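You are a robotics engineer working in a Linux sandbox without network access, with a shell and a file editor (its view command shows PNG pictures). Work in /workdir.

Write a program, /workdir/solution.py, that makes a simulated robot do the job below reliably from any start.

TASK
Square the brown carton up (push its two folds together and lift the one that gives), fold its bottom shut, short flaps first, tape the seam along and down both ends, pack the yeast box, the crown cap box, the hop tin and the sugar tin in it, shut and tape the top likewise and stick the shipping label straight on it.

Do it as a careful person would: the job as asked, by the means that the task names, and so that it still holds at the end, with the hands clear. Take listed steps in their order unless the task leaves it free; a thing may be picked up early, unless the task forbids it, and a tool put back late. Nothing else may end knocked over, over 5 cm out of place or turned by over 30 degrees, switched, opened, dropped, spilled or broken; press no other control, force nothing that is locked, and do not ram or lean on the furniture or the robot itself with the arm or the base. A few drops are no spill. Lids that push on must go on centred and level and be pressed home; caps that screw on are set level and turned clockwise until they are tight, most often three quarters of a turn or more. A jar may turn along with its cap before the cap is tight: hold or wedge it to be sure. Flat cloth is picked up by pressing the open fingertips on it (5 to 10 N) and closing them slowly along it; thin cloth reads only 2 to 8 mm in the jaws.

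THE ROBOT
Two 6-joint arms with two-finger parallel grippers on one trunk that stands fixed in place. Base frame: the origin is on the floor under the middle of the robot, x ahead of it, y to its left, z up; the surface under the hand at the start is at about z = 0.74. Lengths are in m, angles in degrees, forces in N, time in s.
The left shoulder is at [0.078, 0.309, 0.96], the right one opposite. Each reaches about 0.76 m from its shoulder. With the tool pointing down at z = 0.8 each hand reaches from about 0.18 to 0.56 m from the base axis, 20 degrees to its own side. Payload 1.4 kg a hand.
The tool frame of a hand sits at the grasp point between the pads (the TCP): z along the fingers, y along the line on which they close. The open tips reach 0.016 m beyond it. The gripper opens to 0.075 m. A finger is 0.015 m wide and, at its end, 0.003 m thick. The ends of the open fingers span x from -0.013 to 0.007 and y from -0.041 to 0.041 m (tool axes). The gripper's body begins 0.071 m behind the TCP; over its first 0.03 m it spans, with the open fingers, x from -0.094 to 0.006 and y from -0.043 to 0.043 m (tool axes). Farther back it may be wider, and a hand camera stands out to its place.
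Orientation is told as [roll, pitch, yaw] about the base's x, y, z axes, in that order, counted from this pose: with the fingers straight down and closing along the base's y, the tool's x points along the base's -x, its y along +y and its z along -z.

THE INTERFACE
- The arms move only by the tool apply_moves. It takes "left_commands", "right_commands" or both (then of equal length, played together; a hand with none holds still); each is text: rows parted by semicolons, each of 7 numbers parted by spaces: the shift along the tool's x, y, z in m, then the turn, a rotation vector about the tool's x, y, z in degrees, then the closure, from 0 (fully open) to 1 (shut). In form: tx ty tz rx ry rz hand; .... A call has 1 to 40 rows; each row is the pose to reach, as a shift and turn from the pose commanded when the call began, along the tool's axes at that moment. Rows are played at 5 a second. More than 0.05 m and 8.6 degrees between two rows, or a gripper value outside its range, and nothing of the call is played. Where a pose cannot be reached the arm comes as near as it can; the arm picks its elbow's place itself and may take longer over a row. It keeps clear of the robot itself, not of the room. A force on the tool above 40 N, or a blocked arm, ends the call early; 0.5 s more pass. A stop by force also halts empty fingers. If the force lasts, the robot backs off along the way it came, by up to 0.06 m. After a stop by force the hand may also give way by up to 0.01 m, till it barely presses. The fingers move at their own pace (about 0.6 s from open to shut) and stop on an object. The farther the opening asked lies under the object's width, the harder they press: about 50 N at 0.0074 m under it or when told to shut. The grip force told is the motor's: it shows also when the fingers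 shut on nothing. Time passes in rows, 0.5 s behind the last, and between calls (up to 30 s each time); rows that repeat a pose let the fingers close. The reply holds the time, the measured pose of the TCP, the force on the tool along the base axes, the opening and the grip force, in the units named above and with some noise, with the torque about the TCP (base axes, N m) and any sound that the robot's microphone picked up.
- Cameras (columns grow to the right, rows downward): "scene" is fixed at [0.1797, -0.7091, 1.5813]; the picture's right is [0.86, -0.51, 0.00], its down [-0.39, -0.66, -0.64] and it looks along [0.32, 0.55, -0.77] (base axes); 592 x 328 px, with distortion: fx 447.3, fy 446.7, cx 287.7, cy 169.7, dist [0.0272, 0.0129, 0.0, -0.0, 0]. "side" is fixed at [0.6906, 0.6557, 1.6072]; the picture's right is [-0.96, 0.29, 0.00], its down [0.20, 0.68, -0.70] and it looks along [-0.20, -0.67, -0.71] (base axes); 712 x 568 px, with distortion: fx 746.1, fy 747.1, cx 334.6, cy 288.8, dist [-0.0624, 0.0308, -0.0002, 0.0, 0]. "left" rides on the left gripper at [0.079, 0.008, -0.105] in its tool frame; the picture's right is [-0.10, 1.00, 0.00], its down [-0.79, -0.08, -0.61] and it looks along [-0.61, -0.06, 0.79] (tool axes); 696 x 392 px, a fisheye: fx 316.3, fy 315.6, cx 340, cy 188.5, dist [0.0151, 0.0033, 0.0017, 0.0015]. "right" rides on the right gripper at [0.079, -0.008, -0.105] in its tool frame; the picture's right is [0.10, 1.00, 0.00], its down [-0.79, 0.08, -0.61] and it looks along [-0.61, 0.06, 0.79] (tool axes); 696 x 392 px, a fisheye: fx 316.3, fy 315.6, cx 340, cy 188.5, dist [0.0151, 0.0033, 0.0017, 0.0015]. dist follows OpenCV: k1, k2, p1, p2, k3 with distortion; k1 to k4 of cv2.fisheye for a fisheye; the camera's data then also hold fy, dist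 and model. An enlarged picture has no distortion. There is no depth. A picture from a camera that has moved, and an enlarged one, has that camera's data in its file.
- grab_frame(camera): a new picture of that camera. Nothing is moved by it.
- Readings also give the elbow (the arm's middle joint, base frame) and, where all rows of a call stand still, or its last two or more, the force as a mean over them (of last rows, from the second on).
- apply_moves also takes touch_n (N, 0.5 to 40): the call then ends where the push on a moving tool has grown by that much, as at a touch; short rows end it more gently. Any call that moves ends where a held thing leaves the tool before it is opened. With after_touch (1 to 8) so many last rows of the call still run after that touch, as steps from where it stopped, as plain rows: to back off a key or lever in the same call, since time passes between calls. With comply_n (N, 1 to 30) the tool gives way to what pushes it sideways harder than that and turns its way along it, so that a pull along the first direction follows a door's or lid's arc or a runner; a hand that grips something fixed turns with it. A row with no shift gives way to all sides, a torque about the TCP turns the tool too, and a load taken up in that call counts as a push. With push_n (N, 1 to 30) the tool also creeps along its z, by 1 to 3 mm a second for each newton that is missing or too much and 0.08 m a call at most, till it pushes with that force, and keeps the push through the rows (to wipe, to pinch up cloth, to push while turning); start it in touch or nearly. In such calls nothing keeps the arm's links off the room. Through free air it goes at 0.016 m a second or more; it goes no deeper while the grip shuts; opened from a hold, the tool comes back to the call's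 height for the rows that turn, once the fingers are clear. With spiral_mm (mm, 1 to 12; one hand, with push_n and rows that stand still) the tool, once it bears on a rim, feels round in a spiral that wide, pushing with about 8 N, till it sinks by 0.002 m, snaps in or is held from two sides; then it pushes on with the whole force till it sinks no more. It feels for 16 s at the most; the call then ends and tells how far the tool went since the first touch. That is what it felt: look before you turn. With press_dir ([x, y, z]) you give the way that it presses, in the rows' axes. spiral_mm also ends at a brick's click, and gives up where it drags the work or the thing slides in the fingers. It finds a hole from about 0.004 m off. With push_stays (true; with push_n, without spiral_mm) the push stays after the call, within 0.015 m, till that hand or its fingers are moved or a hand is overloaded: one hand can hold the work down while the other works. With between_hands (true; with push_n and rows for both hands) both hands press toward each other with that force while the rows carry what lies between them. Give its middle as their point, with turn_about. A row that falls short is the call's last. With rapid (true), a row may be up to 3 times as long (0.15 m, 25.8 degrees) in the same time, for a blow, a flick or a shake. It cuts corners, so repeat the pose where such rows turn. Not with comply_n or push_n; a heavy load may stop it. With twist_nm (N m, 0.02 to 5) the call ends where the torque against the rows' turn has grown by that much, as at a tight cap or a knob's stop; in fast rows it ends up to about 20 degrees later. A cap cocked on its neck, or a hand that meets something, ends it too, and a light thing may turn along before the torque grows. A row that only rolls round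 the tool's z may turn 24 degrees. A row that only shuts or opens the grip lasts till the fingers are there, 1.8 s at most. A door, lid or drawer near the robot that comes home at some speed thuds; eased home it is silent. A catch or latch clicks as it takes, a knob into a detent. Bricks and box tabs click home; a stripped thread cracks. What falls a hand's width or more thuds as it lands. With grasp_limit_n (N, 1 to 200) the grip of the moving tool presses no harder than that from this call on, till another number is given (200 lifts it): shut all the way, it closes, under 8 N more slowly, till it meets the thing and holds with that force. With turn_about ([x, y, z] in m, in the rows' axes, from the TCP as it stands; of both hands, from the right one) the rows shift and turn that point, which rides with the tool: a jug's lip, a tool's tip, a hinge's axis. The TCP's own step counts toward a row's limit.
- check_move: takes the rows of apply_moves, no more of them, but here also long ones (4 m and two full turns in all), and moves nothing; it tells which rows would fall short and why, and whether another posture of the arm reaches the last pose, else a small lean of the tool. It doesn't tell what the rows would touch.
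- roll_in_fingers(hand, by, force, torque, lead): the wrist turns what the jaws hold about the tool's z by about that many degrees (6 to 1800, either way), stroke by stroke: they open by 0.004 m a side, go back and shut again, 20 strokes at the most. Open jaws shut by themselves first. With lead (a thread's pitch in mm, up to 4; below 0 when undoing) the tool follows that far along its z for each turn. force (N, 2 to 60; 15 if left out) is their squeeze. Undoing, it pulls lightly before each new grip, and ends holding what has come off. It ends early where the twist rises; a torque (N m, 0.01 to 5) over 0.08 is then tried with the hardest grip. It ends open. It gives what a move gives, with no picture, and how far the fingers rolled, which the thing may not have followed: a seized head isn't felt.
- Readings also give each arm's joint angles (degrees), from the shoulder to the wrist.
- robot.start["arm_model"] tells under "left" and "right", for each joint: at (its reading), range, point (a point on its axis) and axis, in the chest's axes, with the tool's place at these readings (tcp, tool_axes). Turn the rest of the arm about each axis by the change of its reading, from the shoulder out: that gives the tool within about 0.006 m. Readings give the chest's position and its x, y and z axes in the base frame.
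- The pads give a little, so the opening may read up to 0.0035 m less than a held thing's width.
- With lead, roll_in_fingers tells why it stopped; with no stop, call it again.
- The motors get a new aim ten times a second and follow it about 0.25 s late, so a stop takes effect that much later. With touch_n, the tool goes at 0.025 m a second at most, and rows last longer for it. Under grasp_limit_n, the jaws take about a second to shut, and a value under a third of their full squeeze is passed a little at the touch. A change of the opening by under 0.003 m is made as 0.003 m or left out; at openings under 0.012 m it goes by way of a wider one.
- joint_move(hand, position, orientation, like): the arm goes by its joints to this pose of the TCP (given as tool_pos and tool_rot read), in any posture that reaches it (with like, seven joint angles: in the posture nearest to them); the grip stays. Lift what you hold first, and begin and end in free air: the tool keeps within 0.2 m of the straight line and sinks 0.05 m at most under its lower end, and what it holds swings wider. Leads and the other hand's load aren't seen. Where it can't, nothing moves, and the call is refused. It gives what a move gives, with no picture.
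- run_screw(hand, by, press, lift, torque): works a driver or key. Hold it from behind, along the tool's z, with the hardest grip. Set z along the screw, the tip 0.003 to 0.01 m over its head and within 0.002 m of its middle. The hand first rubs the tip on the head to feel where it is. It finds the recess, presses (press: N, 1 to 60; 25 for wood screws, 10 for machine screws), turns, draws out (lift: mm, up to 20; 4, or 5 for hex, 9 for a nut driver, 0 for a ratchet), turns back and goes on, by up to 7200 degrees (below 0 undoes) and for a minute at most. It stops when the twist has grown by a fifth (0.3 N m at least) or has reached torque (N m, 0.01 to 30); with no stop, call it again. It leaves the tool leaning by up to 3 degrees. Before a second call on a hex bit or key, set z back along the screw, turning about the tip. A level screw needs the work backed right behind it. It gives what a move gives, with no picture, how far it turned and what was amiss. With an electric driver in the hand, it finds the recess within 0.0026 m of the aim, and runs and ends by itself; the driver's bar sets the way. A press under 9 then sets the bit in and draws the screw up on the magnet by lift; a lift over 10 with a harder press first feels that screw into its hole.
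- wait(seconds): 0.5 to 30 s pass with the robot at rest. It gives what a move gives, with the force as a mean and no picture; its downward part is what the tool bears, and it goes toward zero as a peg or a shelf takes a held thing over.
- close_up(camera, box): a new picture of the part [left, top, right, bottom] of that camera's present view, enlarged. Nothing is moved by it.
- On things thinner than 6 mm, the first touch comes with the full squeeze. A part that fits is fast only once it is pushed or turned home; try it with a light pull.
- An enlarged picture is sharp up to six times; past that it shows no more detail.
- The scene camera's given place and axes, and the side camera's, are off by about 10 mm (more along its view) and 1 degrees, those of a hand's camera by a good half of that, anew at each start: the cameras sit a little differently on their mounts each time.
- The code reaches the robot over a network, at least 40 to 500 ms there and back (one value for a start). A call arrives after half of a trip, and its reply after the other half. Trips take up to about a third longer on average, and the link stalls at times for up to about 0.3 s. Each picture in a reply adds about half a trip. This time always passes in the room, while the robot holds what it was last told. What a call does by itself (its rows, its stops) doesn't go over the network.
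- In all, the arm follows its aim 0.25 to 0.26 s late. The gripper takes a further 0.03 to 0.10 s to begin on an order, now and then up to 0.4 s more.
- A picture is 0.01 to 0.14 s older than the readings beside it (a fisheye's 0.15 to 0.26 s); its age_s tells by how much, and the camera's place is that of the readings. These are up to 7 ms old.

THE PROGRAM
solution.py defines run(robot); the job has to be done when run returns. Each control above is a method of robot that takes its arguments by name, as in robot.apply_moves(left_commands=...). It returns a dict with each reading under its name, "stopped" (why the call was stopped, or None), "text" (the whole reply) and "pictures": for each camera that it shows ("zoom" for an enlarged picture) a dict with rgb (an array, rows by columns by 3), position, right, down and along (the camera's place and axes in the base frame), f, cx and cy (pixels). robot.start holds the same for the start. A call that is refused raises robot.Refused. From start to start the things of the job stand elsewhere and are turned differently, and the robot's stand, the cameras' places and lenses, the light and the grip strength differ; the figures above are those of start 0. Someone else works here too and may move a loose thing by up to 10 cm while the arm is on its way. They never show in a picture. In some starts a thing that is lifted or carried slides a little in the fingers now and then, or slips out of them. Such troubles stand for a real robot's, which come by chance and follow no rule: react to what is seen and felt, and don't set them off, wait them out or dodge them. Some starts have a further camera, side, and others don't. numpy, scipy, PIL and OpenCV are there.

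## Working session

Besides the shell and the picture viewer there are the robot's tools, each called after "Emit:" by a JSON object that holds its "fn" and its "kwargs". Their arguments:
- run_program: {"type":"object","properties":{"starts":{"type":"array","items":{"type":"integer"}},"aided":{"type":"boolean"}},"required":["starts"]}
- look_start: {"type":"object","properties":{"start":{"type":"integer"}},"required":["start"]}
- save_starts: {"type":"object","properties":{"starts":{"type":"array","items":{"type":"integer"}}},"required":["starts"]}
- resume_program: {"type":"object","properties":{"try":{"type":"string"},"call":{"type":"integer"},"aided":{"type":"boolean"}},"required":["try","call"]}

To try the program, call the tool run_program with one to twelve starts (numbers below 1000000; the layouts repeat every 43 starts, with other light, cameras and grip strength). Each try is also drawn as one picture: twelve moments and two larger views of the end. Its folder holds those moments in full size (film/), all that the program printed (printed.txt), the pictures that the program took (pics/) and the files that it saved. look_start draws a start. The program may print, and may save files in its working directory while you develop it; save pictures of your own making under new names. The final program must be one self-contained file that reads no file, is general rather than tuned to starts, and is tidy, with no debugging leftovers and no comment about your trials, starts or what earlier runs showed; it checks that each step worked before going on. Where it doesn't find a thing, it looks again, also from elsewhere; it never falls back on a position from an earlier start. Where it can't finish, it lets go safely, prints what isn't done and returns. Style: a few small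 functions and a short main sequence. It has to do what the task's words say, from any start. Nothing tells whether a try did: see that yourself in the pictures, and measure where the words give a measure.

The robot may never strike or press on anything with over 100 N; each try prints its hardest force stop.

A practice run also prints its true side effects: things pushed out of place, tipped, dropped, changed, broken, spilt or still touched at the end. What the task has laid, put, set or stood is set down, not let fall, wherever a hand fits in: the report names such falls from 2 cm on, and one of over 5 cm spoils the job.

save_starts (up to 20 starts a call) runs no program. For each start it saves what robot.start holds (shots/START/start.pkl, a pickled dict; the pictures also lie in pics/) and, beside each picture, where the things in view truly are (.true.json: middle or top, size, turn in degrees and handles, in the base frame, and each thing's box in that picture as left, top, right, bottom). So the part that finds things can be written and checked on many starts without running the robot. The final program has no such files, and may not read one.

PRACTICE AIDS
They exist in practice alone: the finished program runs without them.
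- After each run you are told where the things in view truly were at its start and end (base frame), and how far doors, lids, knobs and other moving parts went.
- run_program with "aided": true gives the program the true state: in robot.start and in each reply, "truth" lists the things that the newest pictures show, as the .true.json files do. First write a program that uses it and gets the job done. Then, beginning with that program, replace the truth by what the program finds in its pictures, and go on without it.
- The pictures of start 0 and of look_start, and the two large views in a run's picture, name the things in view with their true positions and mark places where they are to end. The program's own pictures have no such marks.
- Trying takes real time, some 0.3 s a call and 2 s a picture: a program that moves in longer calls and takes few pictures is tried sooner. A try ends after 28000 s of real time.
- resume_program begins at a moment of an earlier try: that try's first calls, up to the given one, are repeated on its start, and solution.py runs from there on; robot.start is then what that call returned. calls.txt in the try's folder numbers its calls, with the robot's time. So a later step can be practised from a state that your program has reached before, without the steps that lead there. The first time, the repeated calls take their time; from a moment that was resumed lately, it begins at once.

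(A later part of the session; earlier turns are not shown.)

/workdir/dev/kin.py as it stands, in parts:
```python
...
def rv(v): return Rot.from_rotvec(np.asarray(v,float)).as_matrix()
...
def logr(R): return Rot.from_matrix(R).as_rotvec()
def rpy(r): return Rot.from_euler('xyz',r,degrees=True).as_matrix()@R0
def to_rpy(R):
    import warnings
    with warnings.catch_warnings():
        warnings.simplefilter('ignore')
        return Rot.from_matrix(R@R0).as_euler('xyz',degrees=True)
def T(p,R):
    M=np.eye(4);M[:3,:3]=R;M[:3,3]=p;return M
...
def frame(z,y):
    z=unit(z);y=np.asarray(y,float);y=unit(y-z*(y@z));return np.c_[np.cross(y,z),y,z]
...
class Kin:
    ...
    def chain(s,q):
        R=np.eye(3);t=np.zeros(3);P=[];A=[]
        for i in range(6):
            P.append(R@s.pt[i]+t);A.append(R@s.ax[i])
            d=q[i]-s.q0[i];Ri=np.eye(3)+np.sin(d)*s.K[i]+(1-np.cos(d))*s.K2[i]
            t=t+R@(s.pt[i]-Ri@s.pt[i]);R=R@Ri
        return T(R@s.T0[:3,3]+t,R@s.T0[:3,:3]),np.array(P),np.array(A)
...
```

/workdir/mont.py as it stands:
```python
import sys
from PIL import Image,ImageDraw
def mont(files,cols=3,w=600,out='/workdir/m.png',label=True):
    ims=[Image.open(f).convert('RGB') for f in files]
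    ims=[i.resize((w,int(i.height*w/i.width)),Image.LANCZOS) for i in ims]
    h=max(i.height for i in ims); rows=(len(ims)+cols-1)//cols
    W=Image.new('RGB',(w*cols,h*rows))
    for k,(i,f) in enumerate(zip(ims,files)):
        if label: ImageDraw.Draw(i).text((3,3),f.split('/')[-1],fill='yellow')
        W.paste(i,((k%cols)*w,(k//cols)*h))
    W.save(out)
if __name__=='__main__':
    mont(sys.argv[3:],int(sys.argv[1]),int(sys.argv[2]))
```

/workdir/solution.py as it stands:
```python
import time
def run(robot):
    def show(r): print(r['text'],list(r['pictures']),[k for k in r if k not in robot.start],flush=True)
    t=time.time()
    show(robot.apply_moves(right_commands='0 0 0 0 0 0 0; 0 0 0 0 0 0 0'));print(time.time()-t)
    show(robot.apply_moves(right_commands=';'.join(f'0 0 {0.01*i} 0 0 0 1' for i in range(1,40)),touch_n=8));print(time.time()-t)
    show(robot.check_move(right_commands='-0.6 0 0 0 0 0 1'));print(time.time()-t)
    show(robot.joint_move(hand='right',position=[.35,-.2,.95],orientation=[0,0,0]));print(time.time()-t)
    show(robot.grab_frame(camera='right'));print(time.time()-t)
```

View /workdir/m.png

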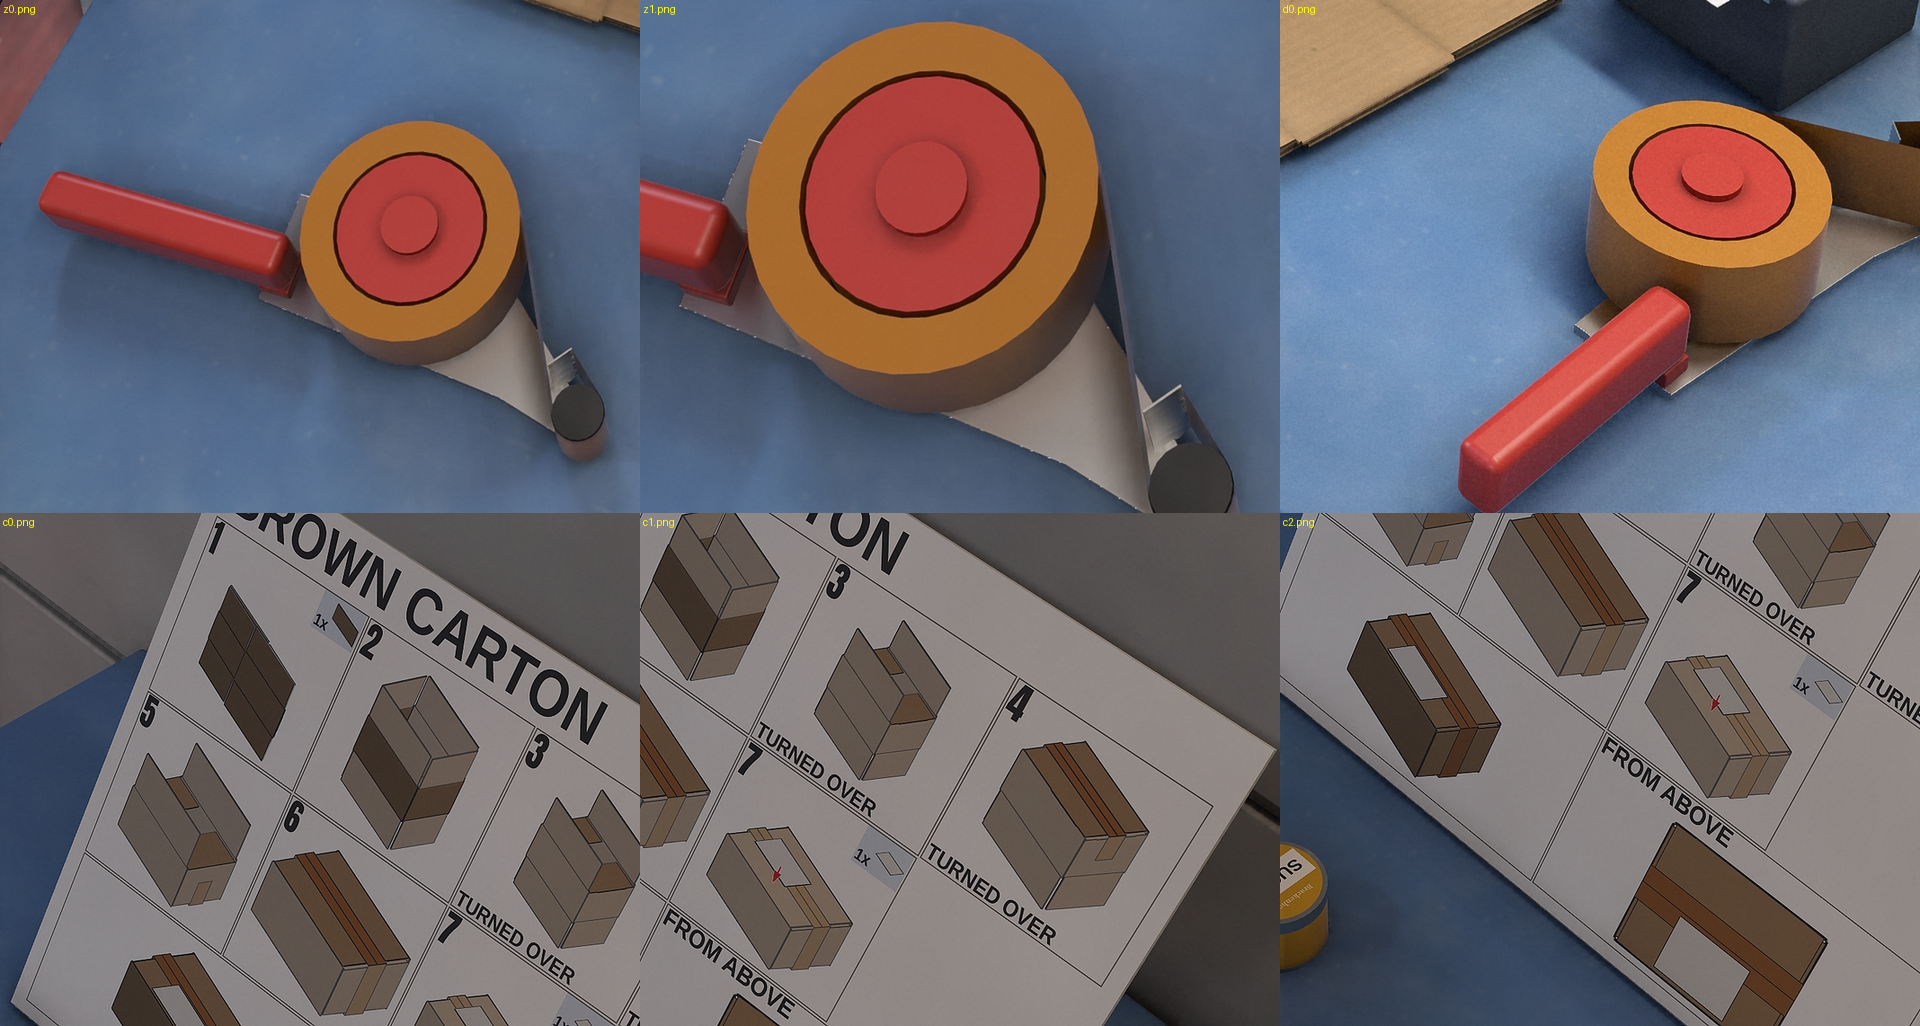

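```bash
cd /workdir/dev; ls ../runs/006_start8/pics; cat > motion.py <<'E'
import re
def between(A,B,t):
    return T(A[:3,3]+t*(B[:3,3]-A[:3,3]),A[:3,:3]@rv(t*logr(A[:3,:3].T@B[:3,:3])))
def apart(A,B):
    return np.linalg.norm(A[:3,3]-B[:3,3]),np.degrees(np.linalg.norm(logr(A[:3,:3].T@B[:3,:3])))
def shifted(M,d): return T(M[:3,3]+np.asarray(d,float),M[:3,:3])
class Hand:
    def __init__(s,start,name):
        s.name=name;s.kin=Kin(start,name);s.read(start);s.cmd=s.pose.copy();s.shut=0.
    def read(s,r):
        n=s.name
        s.pose=T(r[n+'_tool_pos'],rpy(r[n+'_tool_rot']));s.q=np.radians(r[n+'_joint angles'])[J]
        s.force=np.array(r.get(n+'_mean force',r[n+'_contact_force']));s.gap=r[n+'_finger_gap'];s.torque=np.array(r[n+'_ft_torque'])
class Body:
    def __init__(s,robot):
        s.robot=robot;s.L=Hand(robot.start,'left');s.R=Hand(robot.start,'right');s.t=0
    def took(s,r):
        s.L.read(r);s.R.read(r);s.t=r['time_s'];s.last=r;return r
    def play(s,tracks,**kw):
        """tracks: {hand: [(pose, closure), ...]} one entry a row"""
        n=max(len(t) for t in tracks.values())
        tracks={h:t+[t[-1]]*(n-len(t)) for h,t in tracks.items()}
        for a in range(0,n,40):
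            args={}
            for h,t in tracks.items():
                inv=np.linalg.inv(h.cmd);rows=[]
                for M,c in t[a:a+40]:
                    D=inv@M;rows.append(' '.join('%.5f'%v for v in (*D[:3,3],*np.degrees(logr(D[:3,:3])),c)))
                args[h.name+'_commands']=';'.join(rows)
            r=s.took(s.robot.apply_moves(**args,**kw))
            m=re.search(r'stopped in row (\d+)',r['text'])
            for h,t in tracks.items():
                part=t[a:a+40]
                if r['stopped'] and m:
                    line=[h.cmd]+[M for M,_ in part[:int(m.group(1))]]
                    c=[between(A,B,u) for A,B in list(zip(line,line[1:]))[-4:] for u in np.linspace(0,1,11)]
                    h.cmd=min(c,key=lambda M:np.dot(apart(M,h.pose),(1,.003)));h.shut=part[int(m.group(1))-1][1]
                else: h.cmd,h.shut=part[-1]
            log('play',n,kw,*[x for h in tracks for x in (h.name[0],h.pose[:3,3],'err',(h.pose[:3,3]-h.cmd[:3,3])*1000,'%.1fdeg'%apart(h.pose,h.cmd)[1],'F',h.force.round(1),'gap',h.gap,'q',np.degrees(h.q).round().astype(int))],*extra(r))
            if r['stopped']: return r['stopped']
    def go(s,ways,v=.2,w=40,hold=0,**kw):
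        """ways: {hand: pose or list of poses or of (pose, closure)}; the hands pass their waypoints together"""
        ways={h:[p if isinstance(p,tuple) else (p,None) for p in (ps if isinstance(ps,list) else [ps])] for h,ps in ways.items()}
        n=max(len(p) for p in ways.values())
        at={h:(h.cmd,h.shut) for h in ways};tracks={h:[] for h in ways}
        for i in range(n):
            to={}
            for h,p in ways.items():
                M,c=p[min(i,len(p)-1)];to[h]=(at[h][0] if M is None else M,at[h][1] if c is None else c)
            k=max(1,*[int(np.ceil(max(np.divide(apart(at[h][0],to[h][0]),(min(v,.24)/5,min(w,42)/5)))-1e-6)) for h in ways])
            for h in ways: tracks[h]+=[(between(at[h][0],to[h][0],(j+1)/k),to[h][1]) for j in range(k)]
            at=to
        for h in ways: tracks[h]+=[at[h]]*hold
        return s.play(tracks,**kw)
    def jump(s,h,M,like=None):
        kw={} if like is None else {'like':[float(x) for x in np.insert(np.degrees(like),2,0)]}
        s.took(s.robot.joint_move(hand=h.name,position=[float(x) for x in M[:3,3]],orientation=[float(x) for x in to_rpy(M[:3,:3])],**kw));h.cmd=M.copy()
        log('jump',h.name,h.pose[:3,3],np.degrees(h.q).round())
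E
cat > devtools.py <<'E'
import pickle,base64,zlib,time
from PIL import Image
np.set_printoptions(precision=3,suppress=True,linewidth=200)
_log=open('log.txt','a');B=None;_t0=time.time()
def log(*a):
    _log.write(('[%d %.0fs] '%(B.robot._n if B else 0,B.t if B else 0))+' '.join(str(x) for x in a)+'\n');_log.flush()
def extra(r):
    return [l for l in r['text'].split('\n') if not re.match(r'(time_s|left_|right_|chest|(left|right) joints allow|truth)',l)]
def truth(r): return {t['name']:t for t in r.get('truth',[])}
def show(r):
    o=[]
    for n,t in truth(r).items():
        if 'now' in t: o.append('%s %.0f'%(''.join(w[0] for w in n.split()[2:])+('' if 'wall' in n else ''),t['now']))
        elif n in('brown carton','red tape gun','shipping label'): o.append('%s %s y%s t%s'%(n,t['centre'],t['yaw'],t['tilt']))
    log('   truth:','; '.join(sorted(o)))
_k=[0]
def snap(cam='side',box=None,tag=''):
    r=B.robot.close_up(camera=cam,box=[int(x) for x in box]) if box is not None else B.robot.grab_frame(camera=cam)
    p=r['pictures']['zoom' if box is not None else cam]
    _k[0]+=1;n='s%02d_%s%s'%(_k[0],cam,tag);Image.fromarray(p['rgb']).save(n+'.png');log('snap',n);show(r)
    pickle.dump((p,r.get('truth'),B.L.q,B.R.q,B.L.pose,B.R.pose),open(n+'.pkl','wb'))
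    return r
def zoom(cam,c,rad,tag=''):
    p=B.cams[cam];d=np.asarray(c)-p['position'];z=d@p['along']
    u=p['cx']+p['f']*(d@p['right'])/z;v=p['cy']+p['f']*(d@p['down'])/z;k=p['f']*rad/z
    H,W=p['shape'][:2]
    return snap(cam,[max(0,u-k),max(0,v-k*H/W),min(W,u+k),min(H,v+k*H/W)],tag)
def checkpoint(name,**kw):
    B.took(B.robot.wait(seconds=.5))
    d={k:v for k,v in B.__dict__.items() if k not in('robot','last','L','R')};d.update(kw)
    hs=[dict(h.__dict__,kin=h.kin.__dict__) for h in(B.L,B.R)]
    pickle.dump((d,hs),open('ck_%s.pkl'%name,'wb'));log('CHECKPOINT',name)
def begin(robot,state=None):
    global B
    if state is None:
        B=Body(robot);B.cams={k:dict({a:b for a,b in p.items() if a!='rgb'},shape=p['rgb'].shape) for k,p in robot.start['pictures'].items()}
    else:
        d,hs=pickle.loads(zlib.decompress(base64.b64decode(state)))
        B=Body.__new__(Body);B.__dict__.update(d);B.robot=robot
        for n,x in zip('LR',hs):
            h=Hand.__new__(Hand);h.__dict__.update(x);h.kin=Kin.__new__(Kin);h.kin.__dict__.update(x['kin']);setattr(B,n,h)
    return B
E
cat > mk.py <<'E'
import sys,base64,zlib
src=''.join(open('/workdir/dev/'+f).read()+'\n' for f in ('kin.py','motion.py','devtools.py'))
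st='None'
if len(sys.argv)>2: st=repr(base64.b64encode(zlib.compress(open(sys.argv[2],'rb').read())).decode())
src+='STATE=%s\n'%st+open(sys.argv[1]).read()
compile(src,'s','exec');open('/workdir/solution.py','w').write(src)
E
cat > e1.py <<'E'
def run(robot):
    B=begin(robot,STATE);L,R=B.L,B.R
    x=.38;yl=.147;yr=-.267;yh=-.095
    RL=frame((0,0,-1),(-1,0,0));RR=frame((0,0,-1),(1,0,0))
    log(RL,RR)
    B.go({L:T((x,yl+.025,.9),RL),R:T((x,yr-.025,.9),RR)})
    B.go({L:T((x,yl+.025,.775),RL),R:T((x,yr-.025,.775),RR)})
    B.go({L:T((x,yl+.025,.759),RL),R:T((x,yr-.025,.759),RR)},v=.05)
    snap('left');snap('right');zoom('side',(x,-.06,.8),.3)
    B.go({L:T((x,yl+.005,.759),RL),R:T((x,yr+.005,.759),RR)},v=.05,hold=2)
    zoom('side',(x,-.06,.8),.3)
    checkpoint('a')
    for a0,a1 in((0,20),(20,50),(50,90),(90,120)):
        B.go({R:[T((x,yh-.165*np.cos(a)-.007,.757+.16*np.sin(a)),RR) for a in np.radians(np.arange(a0+5,a1+1,5))]},v=.1,hold=2)
        zoom('side',(x,-.06,.8),.3)
    B.go({R:shifted(R.cmd,(0,-.06,.06))},v=.1,hold=3)
    zoom('side',(x,-.06,.8),.3)
    B.took(robot.wait(seconds=3))
    zoom('side',(x,-.06,.8),.3)
E
python3 mk.py e1.py; python3 -c "
from kin import *
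print(frame((0,0,-1),(-1,0,0)))"
```

```text
000_left.json
000_left.png
000_right.json
000_right.png
000_scene.json
000_scene.png
000_side.json
000_side.png
006_right.json
006_right.png
[[-0. -1.  0.]
 [-1.  0.  0.]
 [-0.  0. -1.]]
```

Emit:
{"fn": "run_program", "kwargs": {"starts": [8], "aided": true}}

```text
start 8: the program ran to its end; ended at 24 s after 21 calls; force stops 0; side effects: kit carton left is still touched; picture: runs/007_start8/film.png
truly, at the start (base frame, m): brown carton middle [0.38, 0.025, 0.742], turned -90.0 degrees; yeast box middle [0.347, 0.226, 0.755], turned 36.0 degrees; brown carton inside top [0.335, 0.025, 0.828], turned -90.0 degrees; crown cap box middle [0.239, 0.373, 0.76], turned 145.0 degrees; hop tin middle [0.586, 0.04, 0.76], turned -139.0 degrees; sugar tin middle [0.471, 0.241, 0.759], turned -167.0 degrees; shipping label middle [0.565, -0.33, 0.815], turned -90.0 degrees; red tape gun middle [0.399, -0.448, 0.769], turned 5.0 degrees; brown carton left wall middle [0.38, 0.06, 0.749], turned to 2.0 degrees (shut 90.0, open 0.0); brown carton left bottom flap middle [0.29, 0.06, 0.749], turned to 0.0 degrees (shut 90.0, open 0.0); brown carton left top flap middle [0.47, 0.06, 0.749], turned to 0.0 degrees (shut 90.0, open 0.0); brown carton front bottom flap middle [0.286, 0.025, 0.742], turned to 0.0 degrees (shut 90.0, open 0.0); spacer tube middle [0.33, -0.695, 0.805], turned -90.0 degrees; brown carton front top flap middle [0.474, 0.025, 0.742], turned to 0.0 degrees (shut 90.0, open 0.0); spacer tube middle [0.385, -0.695, 0.805], turned -90.0 degrees; brown carton right bottom flap middle [0.29, -0.18, 0.745], turned to -0.0 degrees (shut 90.0, open 0.0)
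truly, at the end (base frame, m): yeast box middle [0.346, 0.226, 0.755], turned 36.0 degrees; brown carton inside top [0.338, 0.031, 0.828], turned -91.0 degrees; crown cap box middle [0.239, 0.373, 0.76], turned 145.0 degrees; hop tin middle [0.586, 0.04, 0.76], turned -139.0 degrees; sugar tin middle [0.471, 0.241, 0.759], turned -167.0 degrees; shipping label middle [0.565, -0.33, 0.815], turned -90.0 degrees; brown carton left wall middle [0.383, 0.066, 0.749], turned to 2.0 degrees (shut 90.0, open 0.0); brown carton left bottom flap middle [0.293, 0.068, 0.749], turned to 0.0 degrees (shut 90.0, open 0.0); brown carton left top flap middle [0.473, 0.064, 0.749], turned to 0.0 degrees (shut 90.0, open 0.0); brown carton front bottom flap middle [0.289, 0.032, 0.742], turned to 0.0 degrees (shut 90.0, open 0.0); brown carton front top flap middle [0.476, 0.028, 0.742], turned to 0.0 degrees (shut 90.0, open 0.0); brown carton back wall middle [0.379, -0.139, 0.752], turned to 178.0 degrees (shut 90.0, open 0.0); brown carton right wall middle [0.378, -0.175, 0.745], turned to 2.0 degrees (shut 90.0, open 0.0); brown carton back top flap middle [0.472, -0.141, 0.752], turned to 0.0 degrees (shut 90.0, open 0.0); brown carton back bottom flap middle [0.285, -0.137, 0.752], turned to 0.0 degrees (shut 90.0, open 0.0); brown carton right top flap middle [0.468, -0.177, 0.745], turned to -0.0 degrees (shut 90.0, open 0.0)
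truly, parts that move: brown carton left wall turns from 90 (shut) to 0 (open) degrees: 2 at the start, 2 to 2 on the way, 2 at the end; brown carton left bottom flap turns from 90 (shut) to 0 (open) degrees: 0 at the start, 0 to 0 on the way, 0 at the end; brown carton left top flap turns from 90 (shut) to 0 (open) degrees: 0 at the start, 0 to 0 on the way, 0 at the end; brown carton front bottom flap turns from 90 (shut) to 0 (open) degrees: 0 at the start, 0 to 0 on the way, 0 at the end; brown carton front top flap turns from 90 (shut) to 0 (open) degrees: 0 at the start, 0 to 0 on the way, 0 at the end; brown carton right bottom flap turns from 90 (shut) to 0 (open) degrees: -0 at the start, -0 to -0 on the way, -0 at the end; brown carton right wall turns from 90 (shut) to 0 (open) degrees: 2 at the start, 2 to 2 on the way, 2 at the end; brown carton back wall turns from 90 (shut) to 0 (open) degrees: 178 at the start, 178 to 178 on the way, 178 at the end
```

```bash
cd /workdir; cat > last.sh <<'E'
#!/bin/bash
# usage: last.sh cols width [glob] : montage of the newest run's snaps
d=$(ls -dt /workdir/runs/*/ | head -1); rm -f /workdir/m.png
python3 /workdir/mont.py ${1:-3} ${2:-500} $(ls $d${3:-s[0-9]*}.png); echo $d
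E
chmod +x last.sh; ./last.sh 3 560; cat $(ls -dt runs/*/ | head -1)log.txt
```

```text
/workdir/runs/007_start8/
[1 0s] [[-0. -1.  0.]
 [-1.  0.  0.]
 [-0.  0. -1.]] [[-0.  1.  0.]
 [ 1.  0.  0.]
 [ 0.  0. -1.]]
[2 3s] play 12 {} l [0.379 0.173 0.9  ] err [-0.6  1.   0.2] 0.4deg F [-0.6  1.6 -0.2] gap 0.075 q [ 15  16 105  59  90 104] r [ 0.38  -0.294  0.899] err [ 0.3 -2.1 -0.8] 0.3deg F [-4.2 -0.8 -0.1] gap 0.075 q [ -7  13 108  58  90  83]
[3 4s] play 4 {} l [0.384 0.172 0.776] err [3.9 0.2 1. ] 0.4deg F [-1.9  1.1  1.7] gap 0.075 q [ 14  30 118  32  90 104] r [ 0.38  -0.294  0.779] err [-0.5 -1.7  3.6] 0.3deg F [-5.   0.7  2.3] gap 0.075 q [ -7  27 121  32  90  83]
[4 5s] play 2 {} l [0.386 0.17  0.768] err [ 6.3 -1.8  9.5] 1.1deg F [-0.1 -0.7  5.4] gap 0.075 q [ 15  31 118  30  90 104] r [ 0.379 -0.293  0.762] err [-0.6 -1.3  2.8] 0.2deg F [-0.2 -0.1  3.3] gap 0.075 q [ -7  30 122  28  90  83]
[5 5s] snap s01_left
[5 5s]    truth: btf 0; bw 178; ftf 0; lbf 0; ltf 0; lw 2; rbf -0; red tape gun [0.399, -0.448, 0.769] y5.0 t0; rtf -0; rw 2; shipping label [0.565, -0.33, 0.815] y-90.0 t0
[6 5s] snap s02_right
[6 5s]    truth: btf 0; bw 178; ftf 0; lbf 0; ltf 0; lw 2; rbf -0; red tape gun [0.399, -0.448, 0.769] y5.0 t0; rtf -0; rw 2; shipping label [0.565, -0.33, 0.815] y-90.0 t0
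[7 5s] snap s03_side
[7 5s]    truth: btf 0; bw 178; ftf 0; lbf 0; ltf 0; lw 2; rbf -0; red tape gun [0.399, -0.448, 0.769] y5.0 t0; rtf -0; rw 2; shipping label [0.565, -0.33, 0.815] y-90.0 t0
[8 8s] play 5 {} l [0.378 0.154 0.759] err [-1.7  1.6  0.4] 0.7deg F [-2.1  1.2  0.3] gap 0.075 q [ 18  33 118  30  90 107] r [ 0.38  -0.264  0.761] err [-0.3 -2.2  1.9] 0.1deg F [-0.2 -1.   1.4] gap 0.075 q [ -2  30 122  28  90  88]
[9 8s] snap s04_side
[9 8s]    truth: bbf 0; btf 0; bw 178; fbf 0; lbf 0; ltf 0; lw 2; rbf -0; rtf -0; rw 2; shipping label [0.565, -0.33, 0.815] y-90.0 t0
[10 9s] CHECKPOINT a
[11 11s] play 6 {} r [ 0.378 -0.258  0.809] err [-2.2   -0.951 -2.323] 0.2deg F [-1.4 -0.6 -2. ] gap 0.075 q [  0  22 120  39  90  90]
[12 11s] snap s05_side
[12 11s]    truth: btf 0; bw 178; fbf 0; ftf 0; lbf 0; ltf 0; lw 2; rbf -0; rtf -0; rw 2; shipping label [0.565, -0.33, 0.815] y-90.0 t0
[13 13s] play 8 {} r [ 0.379 -0.209  0.875] err [-1.4   -0.74  -4.167] 0.4deg F [-0.2 -0.5 -2. ] gap 0.075 q [  8  16 111  54  90  98]
[14 13s] snap s06_side
[14 13s]    truth: btf 0; bw 178; fbf 0; ftf 0; lbf 0; ltf 0; lw 2; rbf -0; rtf -0; rw 2; shipping label [0.565, -0.33, 0.815] y-90.0 t0
[15 16s] play 10 {} r [ 0.379 -0.102  0.917] err [-0.7  0.3 -0.1] 0.5deg F [-3.4 -2.2 -1.3] gap 0.075 q [ 26  19  97  64  90 116]
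[16 16s] snap s07_side
[16 16s]    truth: bbf 0; btf 0; bw 178; fbf 0; ftf 0; lbf 0; ltf 0; lw 2; rtf -0; rw 2; shipping label [0.565, -0.33, 0.815] y-90.0 t0
[17 17s] play 8 {} r [ 0.381 -0.083  0.915] err [  1.1   -63.3    19.236] 0.6deg F [-1.9 -0.9 -1.4] gap 0.075 q [ 28  22  94  65  90 118] right hand out of reach, approached as far as the arm can: row 2 (row 2: joint 6 at its end (1 is at the shoulder); short by 0.009 m and 1.0 degrees)
[18 17s] snap s08_side
[18 17s]    truth: bbf 0; btf 0; bw 178; fbf 0; ftf 0; lbf 0; ltf 0; lw 2; rtf -0; rw 2; shipping label [0.565, -0.33, 0.815] y-90.0 t0
[19 20s] play 8 {} r [ 0.379 -0.141  0.971] err [ -0.7   -61.     15.536] 0.6deg F [-0.2  0.6 -1.8] gap 0.075 q [ 20  15  89  76  90 109]
[20 20s] snap s09_side
[20 20s]    truth: bbf 0; btf 0; bw 178; fbf 0; ftf 0; lbf 0; ltf 0; lw 2; rtf -0; rw 2; shipping label [0.565, -0.33, 0.815] y-90.0 t0
[22 24s] snap s10_side
[22 24s]    truth: bbf 0; btf 0; bw 178; fbf 0; ftf 0; lbf 0; ltf 0; lw 2; rtf -0; rw 2; shipping label [0.565, -0.33, 0.815] y-90.0 t0
```

View /workdir/m.png

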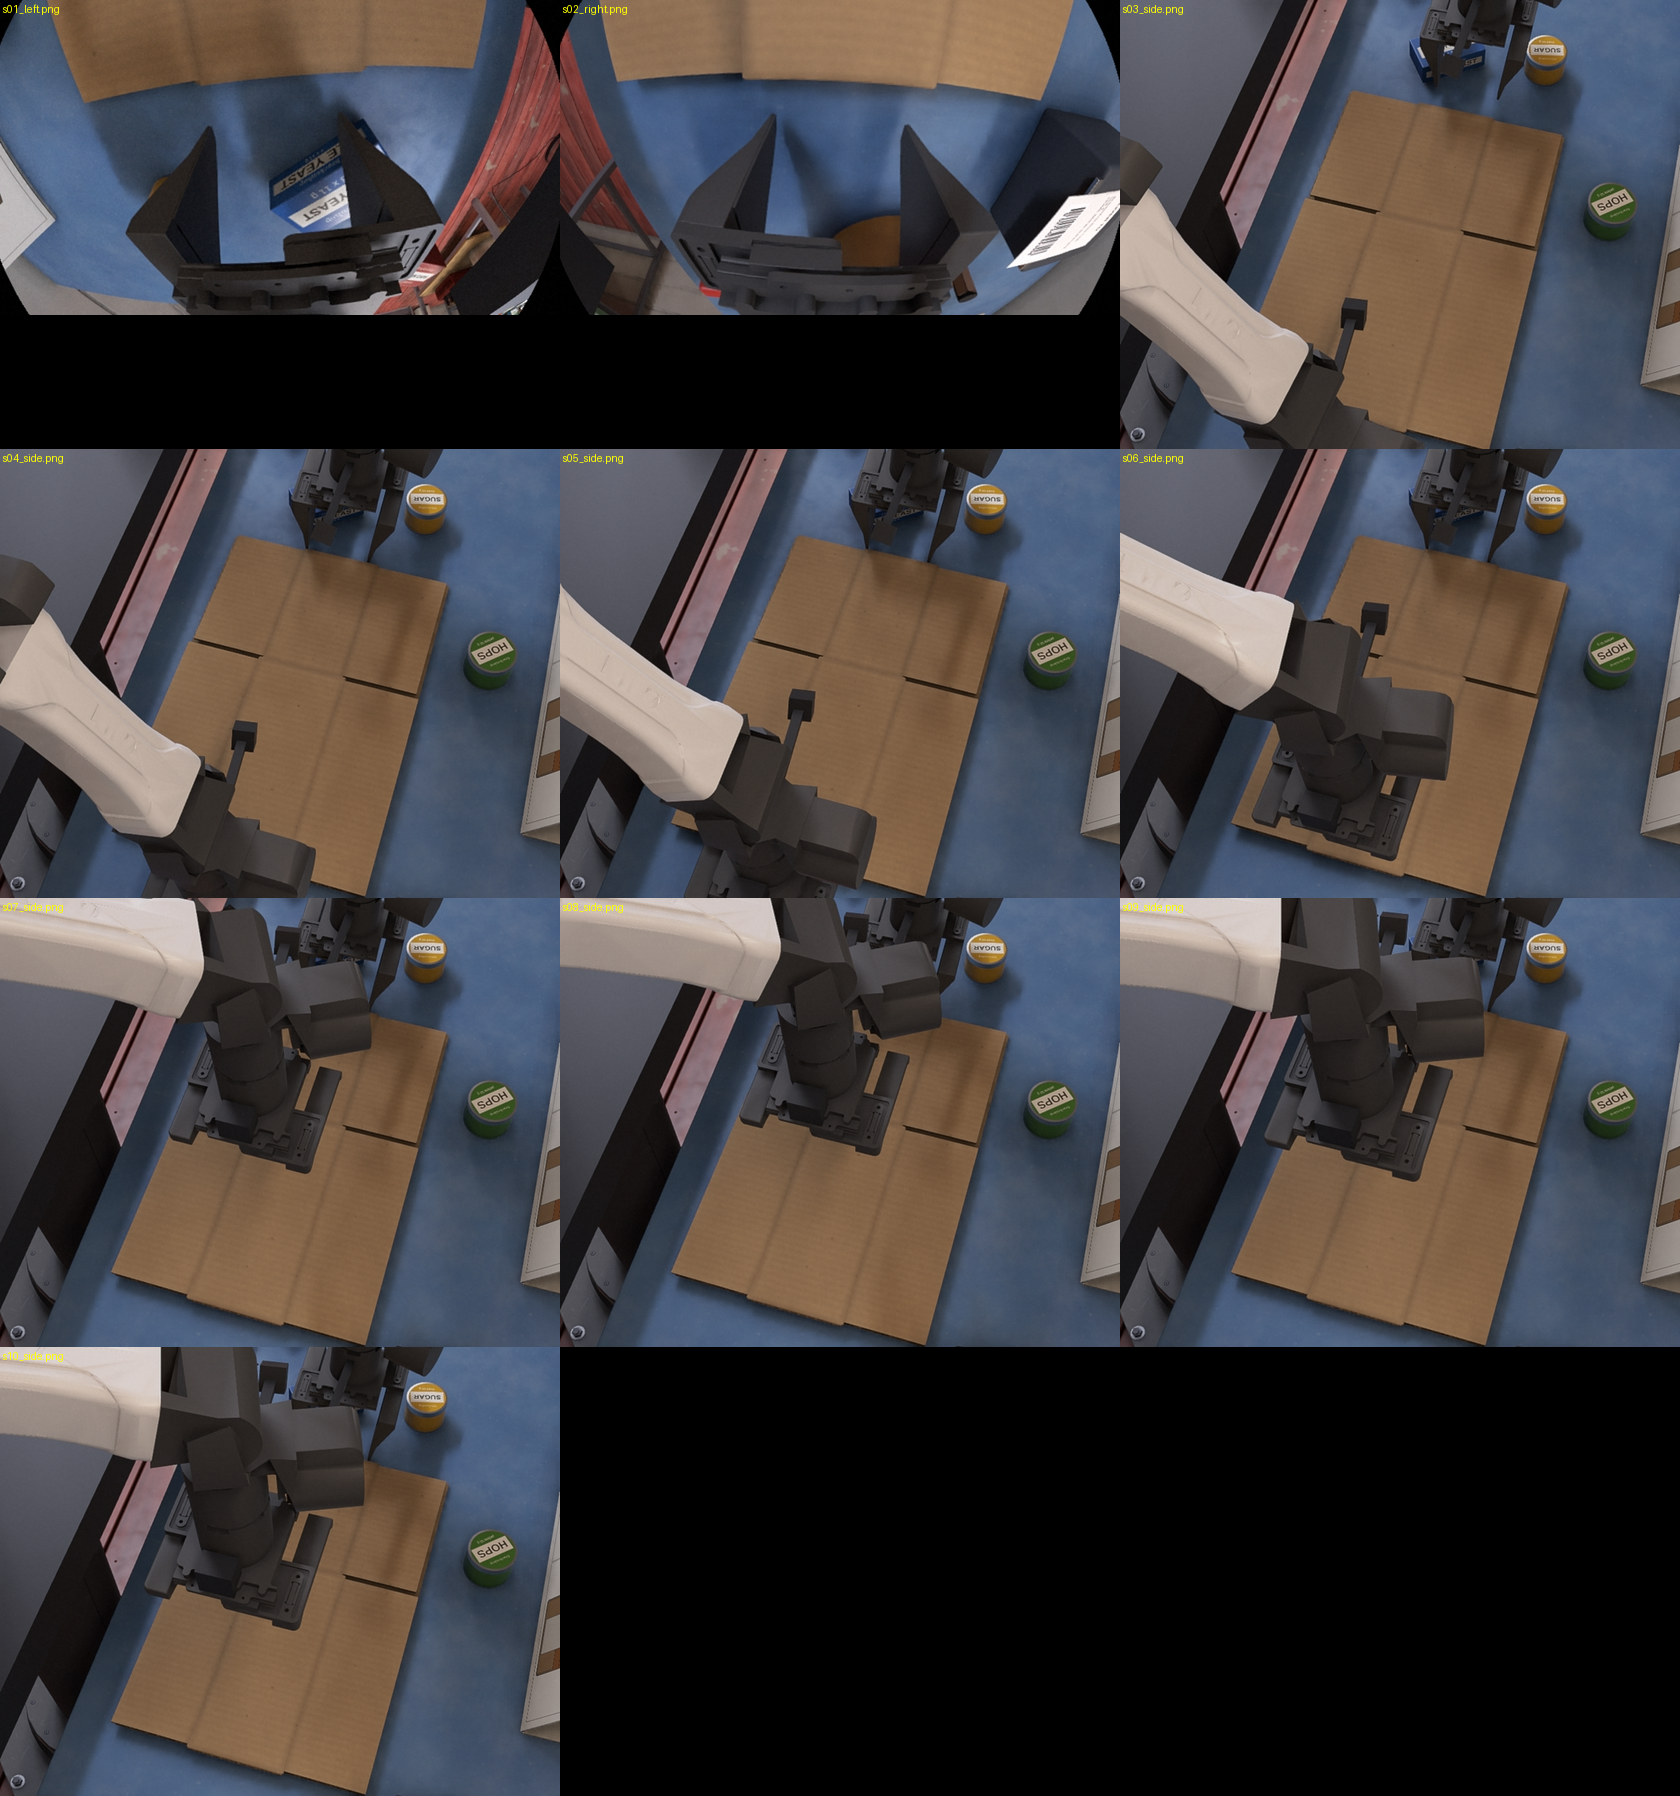

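```bash
cd /workdir/dev; tail -14 ../runs/007_start8/calls.txt | head -4; python3 - <<'E'
s=open('devtools.py').read()
s=s.replace("B.robot._n if B else 0","B.robot._n-1 if B else 0")
open('devtools.py','w').write(s)
s=open('motion.py').read()
s=s.replace("log('play',n,kw,","log('play',n,kw or '',").replace("*1000,'%.1fdeg'","*1000//1,'%.1fdeg'")
open('motion.py','w').write(s)
E
cat > e1.py <<'E'
def run(robot):
    B=begin(robot,STATE);L,R=B.L,B.R
    x=.38;yl=.147;yr=-.267;yh=-.09
    RL=frame((0,0,-1),(-1,0,0));RR=frame((0,0,-1),(1,0,0))
    def tip(p,R): return T(np.array(p)-R@(.007,0,.016),R)
    B.go({R:tip((x,yr-.01,.745),rot('x',15)@RR)})
    B.go({L:T((x,yl-.002,.757),RL),R:tip((x,yr+.018,.741),rot('x',15)@RR)},v=.05,hold=2)
    for a0,a1 in((0,20),(20,50),(50,90),(90,120)):
        B.go({R:[tip((x,yh-.16*np.cos(a),.741+.155*np.sin(a)),rot('x',15+np.degrees(a)/3)@RR) for a in np.radians(np.arange(a0+5,a1+1,5))]},v=.1,hold=2)
        zoom('side',(x,-.06,.8),.3)
    B.go({R:shifted(R.cmd,(0,-.13,.0))},v=.1,hold=3)
    zoom('side',(x,-.06,.8),.3)
    B.took(robot.wait(seconds=3))
    zoom('side',(x,-.06,.8),.3)
E
python3 mk.py e1.py ../runs/007_start8/ck_a.pkl
```

```text
8 7.6 s close_up
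9 8.9 s wait
10 10.7 s apply_moves
11 10.7 s close_up
```

Emit:
{"fn": "resume_program", "kwargs": {"try": "007_start8", "call": 9, "aided": true}}

```text
start 8: the program ran to its end; ended at 28 s after 14 calls; force stops 1, the hardest at 40 N; side effects: none; picture: runs/008_start8/film.png
truly, at the start (base frame, m): brown carton middle [0.38, 0.025, 0.742], turned -90.0 degrees; yeast box middle [0.347, 0.226, 0.755], turned 36.0 degrees; brown carton inside top [0.335, 0.025, 0.828], turned -90.0 degrees; crown cap box middle [0.239, 0.373, 0.76], turned 145.0 degrees; hop tin middle [0.586, 0.04, 0.76], turned -139.0 degrees; sugar tin middle [0.471, 0.241, 0.759], turned -167.0 degrees; shipping label middle [0.565, -0.33, 0.815], turned -90.0 degrees; red tape gun middle [0.399, -0.448, 0.769], turned 5.0 degrees; brown carton left wall middle [0.38, 0.06, 0.749], turned to 2.0 degrees (shut 90.0, open 0.0); brown carton left bottom flap middle [0.29, 0.06, 0.749], turned to 0.0 degrees (shut 90.0, open 0.0); brown carton left top flap middle [0.47, 0.06, 0.749], turned to 0.0 degrees (shut 90.0, open 0.0); brown carton front bottom flap middle [0.286, 0.025, 0.742], turned to 0.0 degrees (shut 90.0, open 0.0); spacer tube middle [0.33, -0.695, 0.805], turned -90.0 degrees; brown carton front top flap middle [0.474, 0.025, 0.742], turned to 0.0 degrees (shut 90.0, open 0.0); spacer tube middle [0.385, -0.695, 0.805], turned -90.0 degrees; brown carton right bottom flap middle [0.29, -0.18, 0.745], turned to -0.0 degrees (shut 90.0, open 0.0)
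truly, at the end (base frame, m): brown carton middle [0.395, 0.101, 0.742], turned -87.0 degrees; yeast box middle [0.347, 0.3, 0.755], turned 23.0 degrees; brown carton inside top [0.351, 0.099, 0.829], turned -87.0 degrees; crown cap box middle [0.239, 0.373, 0.76], turned 145.0 degrees; hop tin middle [0.586, 0.04, 0.76], turned -139.0 degrees; sugar tin middle [0.474, 0.285, 0.759], turned -160.0 degrees; shipping label middle [0.565, -0.33, 0.815], turned -90.0 degrees; brown carton left wall middle [0.393, 0.136, 0.749], turned to 2.0 degrees (shut 90.0, open 0.0); brown carton left bottom flap middle [0.303, 0.132, 0.748], turned to 0.2 degrees (shut 90.0, open 0.0); brown carton left top flap middle [0.483, 0.141, 0.749], turned to 0.3 degrees (shut 90.0, open 0.0); brown carton front bottom flap middle [0.301, 0.096, 0.742], turned to 0.1 degrees (shut 90.0, open 0.0); brown carton right wall middle [0.406, -0.104, 0.745], turned to 2.0 degrees (shut 90.0, open 0.0); brown carton front top flap middle [0.489, 0.106, 0.742], turned to -0.1 degrees (shut 90.0, open 0.0); brown carton back wall middle [0.404, -0.069, 0.752], turned to 178.0 degrees (shut 90.0, open 0.0); brown carton right bottom flap middle [0.316, -0.108, 0.745], turned to 0.0 degrees (shut 90.0, open 0.0); brown carton right top flap middle [0.496, -0.099, 0.745], turned to -0.2 degrees (shut 90.0, open 0.0)
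truly, parts that move: brown carton left wall turns from 90 (shut) to 0 (open) degrees: 2 at the start, 2 to 2.3 on the way, 2 at the end; brown carton left bottom flap turns from 90 (shut) to 0 (open) degrees: 0 at the start, 0 to 0.2 on the way, 0.2 at the end; brown carton left top flap turns from 90 (shut) to 0 (open) degrees: 0 at the start, 0 to 0.3 on the way, 0.3 at the end; brown carton front bottom flap turns from 90 (shut) to 0 (open) degrees: 0 at the start, 0 to 0.1 on the way, 0.1 at the end; brown carton front top flap turns from 90 (shut) to 0 (open) degrees: 0 at the start, -0.1 to 0 on the way, -0.1 at the end; brown carton right bottom flap turns from 90 (shut) to 0 (open) degrees: -0 at the start, -0 to 0.7 on the way, 0 at the end; brown carton right wall turns from 90 (shut) to 0 (open) degrees: 2 at the start, 2 to 2.3 on the way, 2 at the end; brown carton back wall turns from 90 (shut) to 0 (open) degrees: 178 at the start, 177.7 to 178 on the way, 178 at the end
```

```bash
cd /workdir; ./last.sh 3 400; cat $(ls -dt runs/*/ | head -1)log.txt
```

```text
/workdir/runs/008_start8/
[1 10s] play 2  r [ 0.382 -0.287  0.763] err [2. 1. 4.] 1.0deg F [-4.8  2.3  4.1] gap 0.075 q [-13  34 120  29  75  77]
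[2 11s] play 5  l [0.378 0.148 0.758] err [-2.  3.  1.] 0.5deg F [-2.8  3.   2.5] gap 0.0748 q [ 18  33 117  30  90 108] r [ 0.384 -0.27   0.757] err [  3. -10.   2.] 2.0deg F [ 1.3 -4.5  1. ] gap 0.075 q [ -9  34 121  26  76  81]
[3 13s] play 6  r [ 0.383 -0.268  0.798] err [  3. -15.  -9.] 4.0deg F [ 0.1 -3.2 -1.6] gap 0.075 q [-11  29 119  35  72  79]
[4 13s] snap s01_side
[4 13s]    truth: brown carton [0.38, 0.028, 0.754] y-90.0 t6; bw 178; fbf 0; ftf 0; lbf 0; ltf 0; lw 2; rbf -0; rtf -0; rw 2; shipping label [0.565, -0.33, 0.815] y-90.0 t0
[5 16s] play 8  r [ 0.389 -0.251  0.852] err [  8. -44. -18.] 11.2deg F [ -0.4 -15.5   0.8] gap 0.075 q [ -9  21 116  43  69  80]
[6 16s] snap s02_side
[6 16s]    truth: brown carton [0.382, 0.036, 0.769] y-89.0 t13; bw 178; fbf 0; ftf 0; lbf 0; ltf 0; lw 2; rbf -0; rtf -0; rw 2; shipping label [0.565, -0.33, 0.815] y-90.0 t0
[7 18s] play 10  r [ 0.403 -0.184  0.881] err [ 23. -37. -18.] 13.7deg F [0.8 0.  0.8] gap 0.075 q [  0  18 117  38  62  93] stops so far: 1, the hardest at 40 N stopped in row 9 (right hand): the force on the tool passed its limit at 40 N (the readings are from after the stop); the commanded pose is now the measured one
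[8 18s] snap s03_side
[8 18s]    truth: bbf 0; brown carton [0.391, 0.095, 0.782] y-85.0 t19; bw 178; fbf 0; lbf 0; ltf 0; lw 2; rbf -0; rtf -0; rw 2; shipping label [0.565, -0.33, 0.815] y-90.0 t0
[9 21s] play 10  r [ 0.422 -0.083  0.854] err [ 41. -56. -25.] 12.7deg F [ -1.6 -13.5   5.5] gap 0.0748 q [ 12  29 122   8  49 111] stops so far: 1, the hardest at 40 N
[10 21s] snap s04_side
[10 21s]    truth: bbf -0; brown carton [0.402, 0.143, 0.787] y-85.0 t22; btf 0; bw 178; lbf 0; ltf 0; lw 2; rbf 1; rtf -0; rw 2; shipping label [0.565, -0.33, 0.815] y-90.0 t0
[11 24s] play 10  r [ 0.403 -0.193  0.863] err [ 22. -36. -16.] 12.5deg F [ 0.4  0.5 -1.6] gap 0.075 q [ -7  27 118  33  46  84] stops so far: 1, the hardest at 40 N
[12 24s] snap s05_side
[12 24s]    truth: brown carton [0.395, 0.101, 0.742] y-87.0 t0; bw 178; fbf 0; ftf -0; lbf 0; ltf 0; lw 2; rbf 0; rtf -0; rw 2; shipping label [0.565, -0.33, 0.815] y-90.0 t0
[14 28s] snap s06_side
[14 28s]    truth: brown carton [0.395, 0.101, 0.742] y-87.0 t0; bw 178; fbf 0; ftf -0; lbf 0; ltf 0; lw 2; rbf 0; rtf -0; rw 2; shipping label [0.565, -0.33, 0.815] y-90.0 t0
```

View /workdir/m.png

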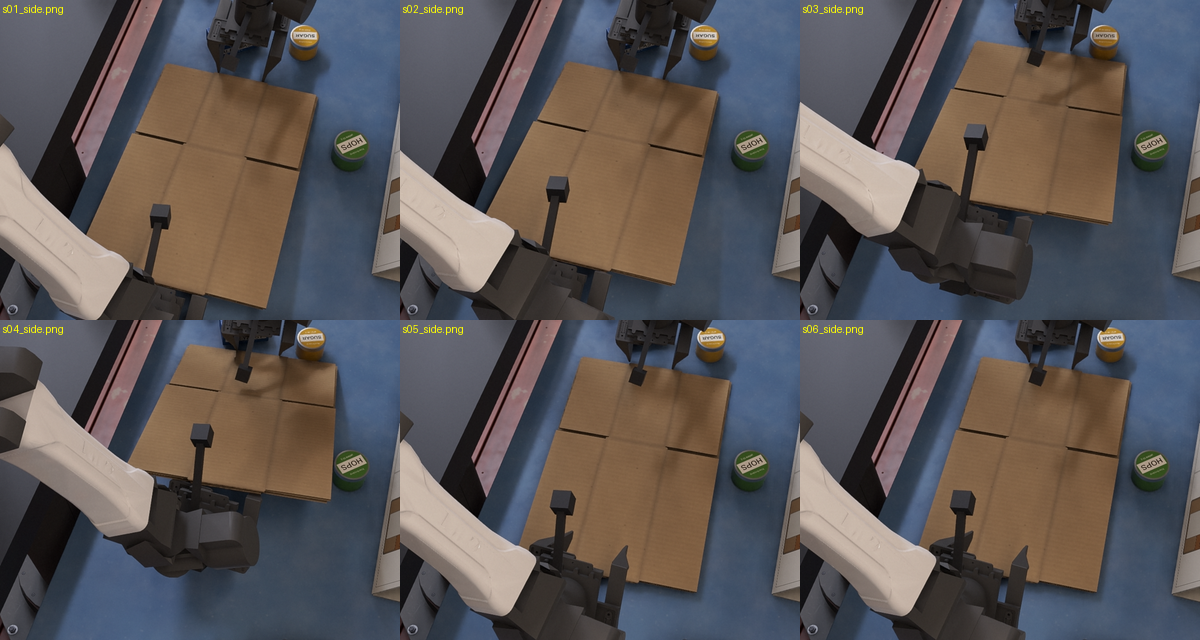

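```bash
cd /workdir/dev; sed -i "s/o.append('%s %.0f'%/o.append('%s %.1f'%/; s/elif n in('brown carton','red tape gun','shipping label')/elif n in SHOW/; s/^_k=\[0\]/_k=[0];SHOW=['brown carton']/" devtools.py
python3 - <<'E'
s=open('motion.py').read()
s=s.replace("""                if r['stopped'] and m:
""","""                if 'is now the measured one' in r['text']: h.cmd=h.pose.copy()
                elif r['stopped'] and m:
""")
open('motion.py','w').write(s)
s=open('devtools.py').read()
s=s.replace("if 'now' in t: o.append","if 'now' in t and (abs(t['now'])>1 or 'wall' in n): o.append")
s=s.replace("log('snap',n);show(r)","show(r,n)").replace("def show(r):","def show(r,tag=''):").replace("log('   truth:',","log('  ',tag,")
s=s.replace("(time_s|left_|","(time_s|stops so far|left_|")
open('devtools.py','w').write(s)
E
cat > e1.py <<'E'
def run(robot):
    B=begin(robot,STATE);L,R=B.L,B.R
    x=.38;yl=.147;yr=-.267;yh=-.09
    RL=frame((0,0,-1),(-1,0,0));RR=frame((0,0,-1),(1,0,0))
    def tip(p,R): return T(np.array(p)-R@(.007,0,.016),R)
    B.go({R:tip((x,yr-.01,.745),rot('x',20)@RR)})
    GL=tip((x,yl+.001,.741),RL);GR=tip((x,yr+.008,.741),rot('x',20)@RR)
    B.go({L:GL,R:GR},v=.05,hold=2)
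    def loaded(h,G,F):
        q,_=h.kin.ik(G,h.q);M,P,A=h.kin.chain(q)
        tau=np.cross(A,M[:3,3]+M[:3,2]*.012-P)@F
        return h.kin.fk(q+tau/np.array([80,80,80,15,15,15]))
    for f in (5,10,15,20,25,30,34):
        if B.go({L:loaded(L,GL,np.array([0,-f,0])),R:loaded(R,GR,np.array([0,f,0]))},v=.05,hold=2): break
        log('f',f,to_rpy(L.pose[:3,:3]),to_rpy(R.pose[:3,:3]))
        zoom('side',(x,-.06,.8),.3)
E
python3 mk.py e1.py ../runs/007_start8/ck_a.pkl
```

```text
(no output)
```

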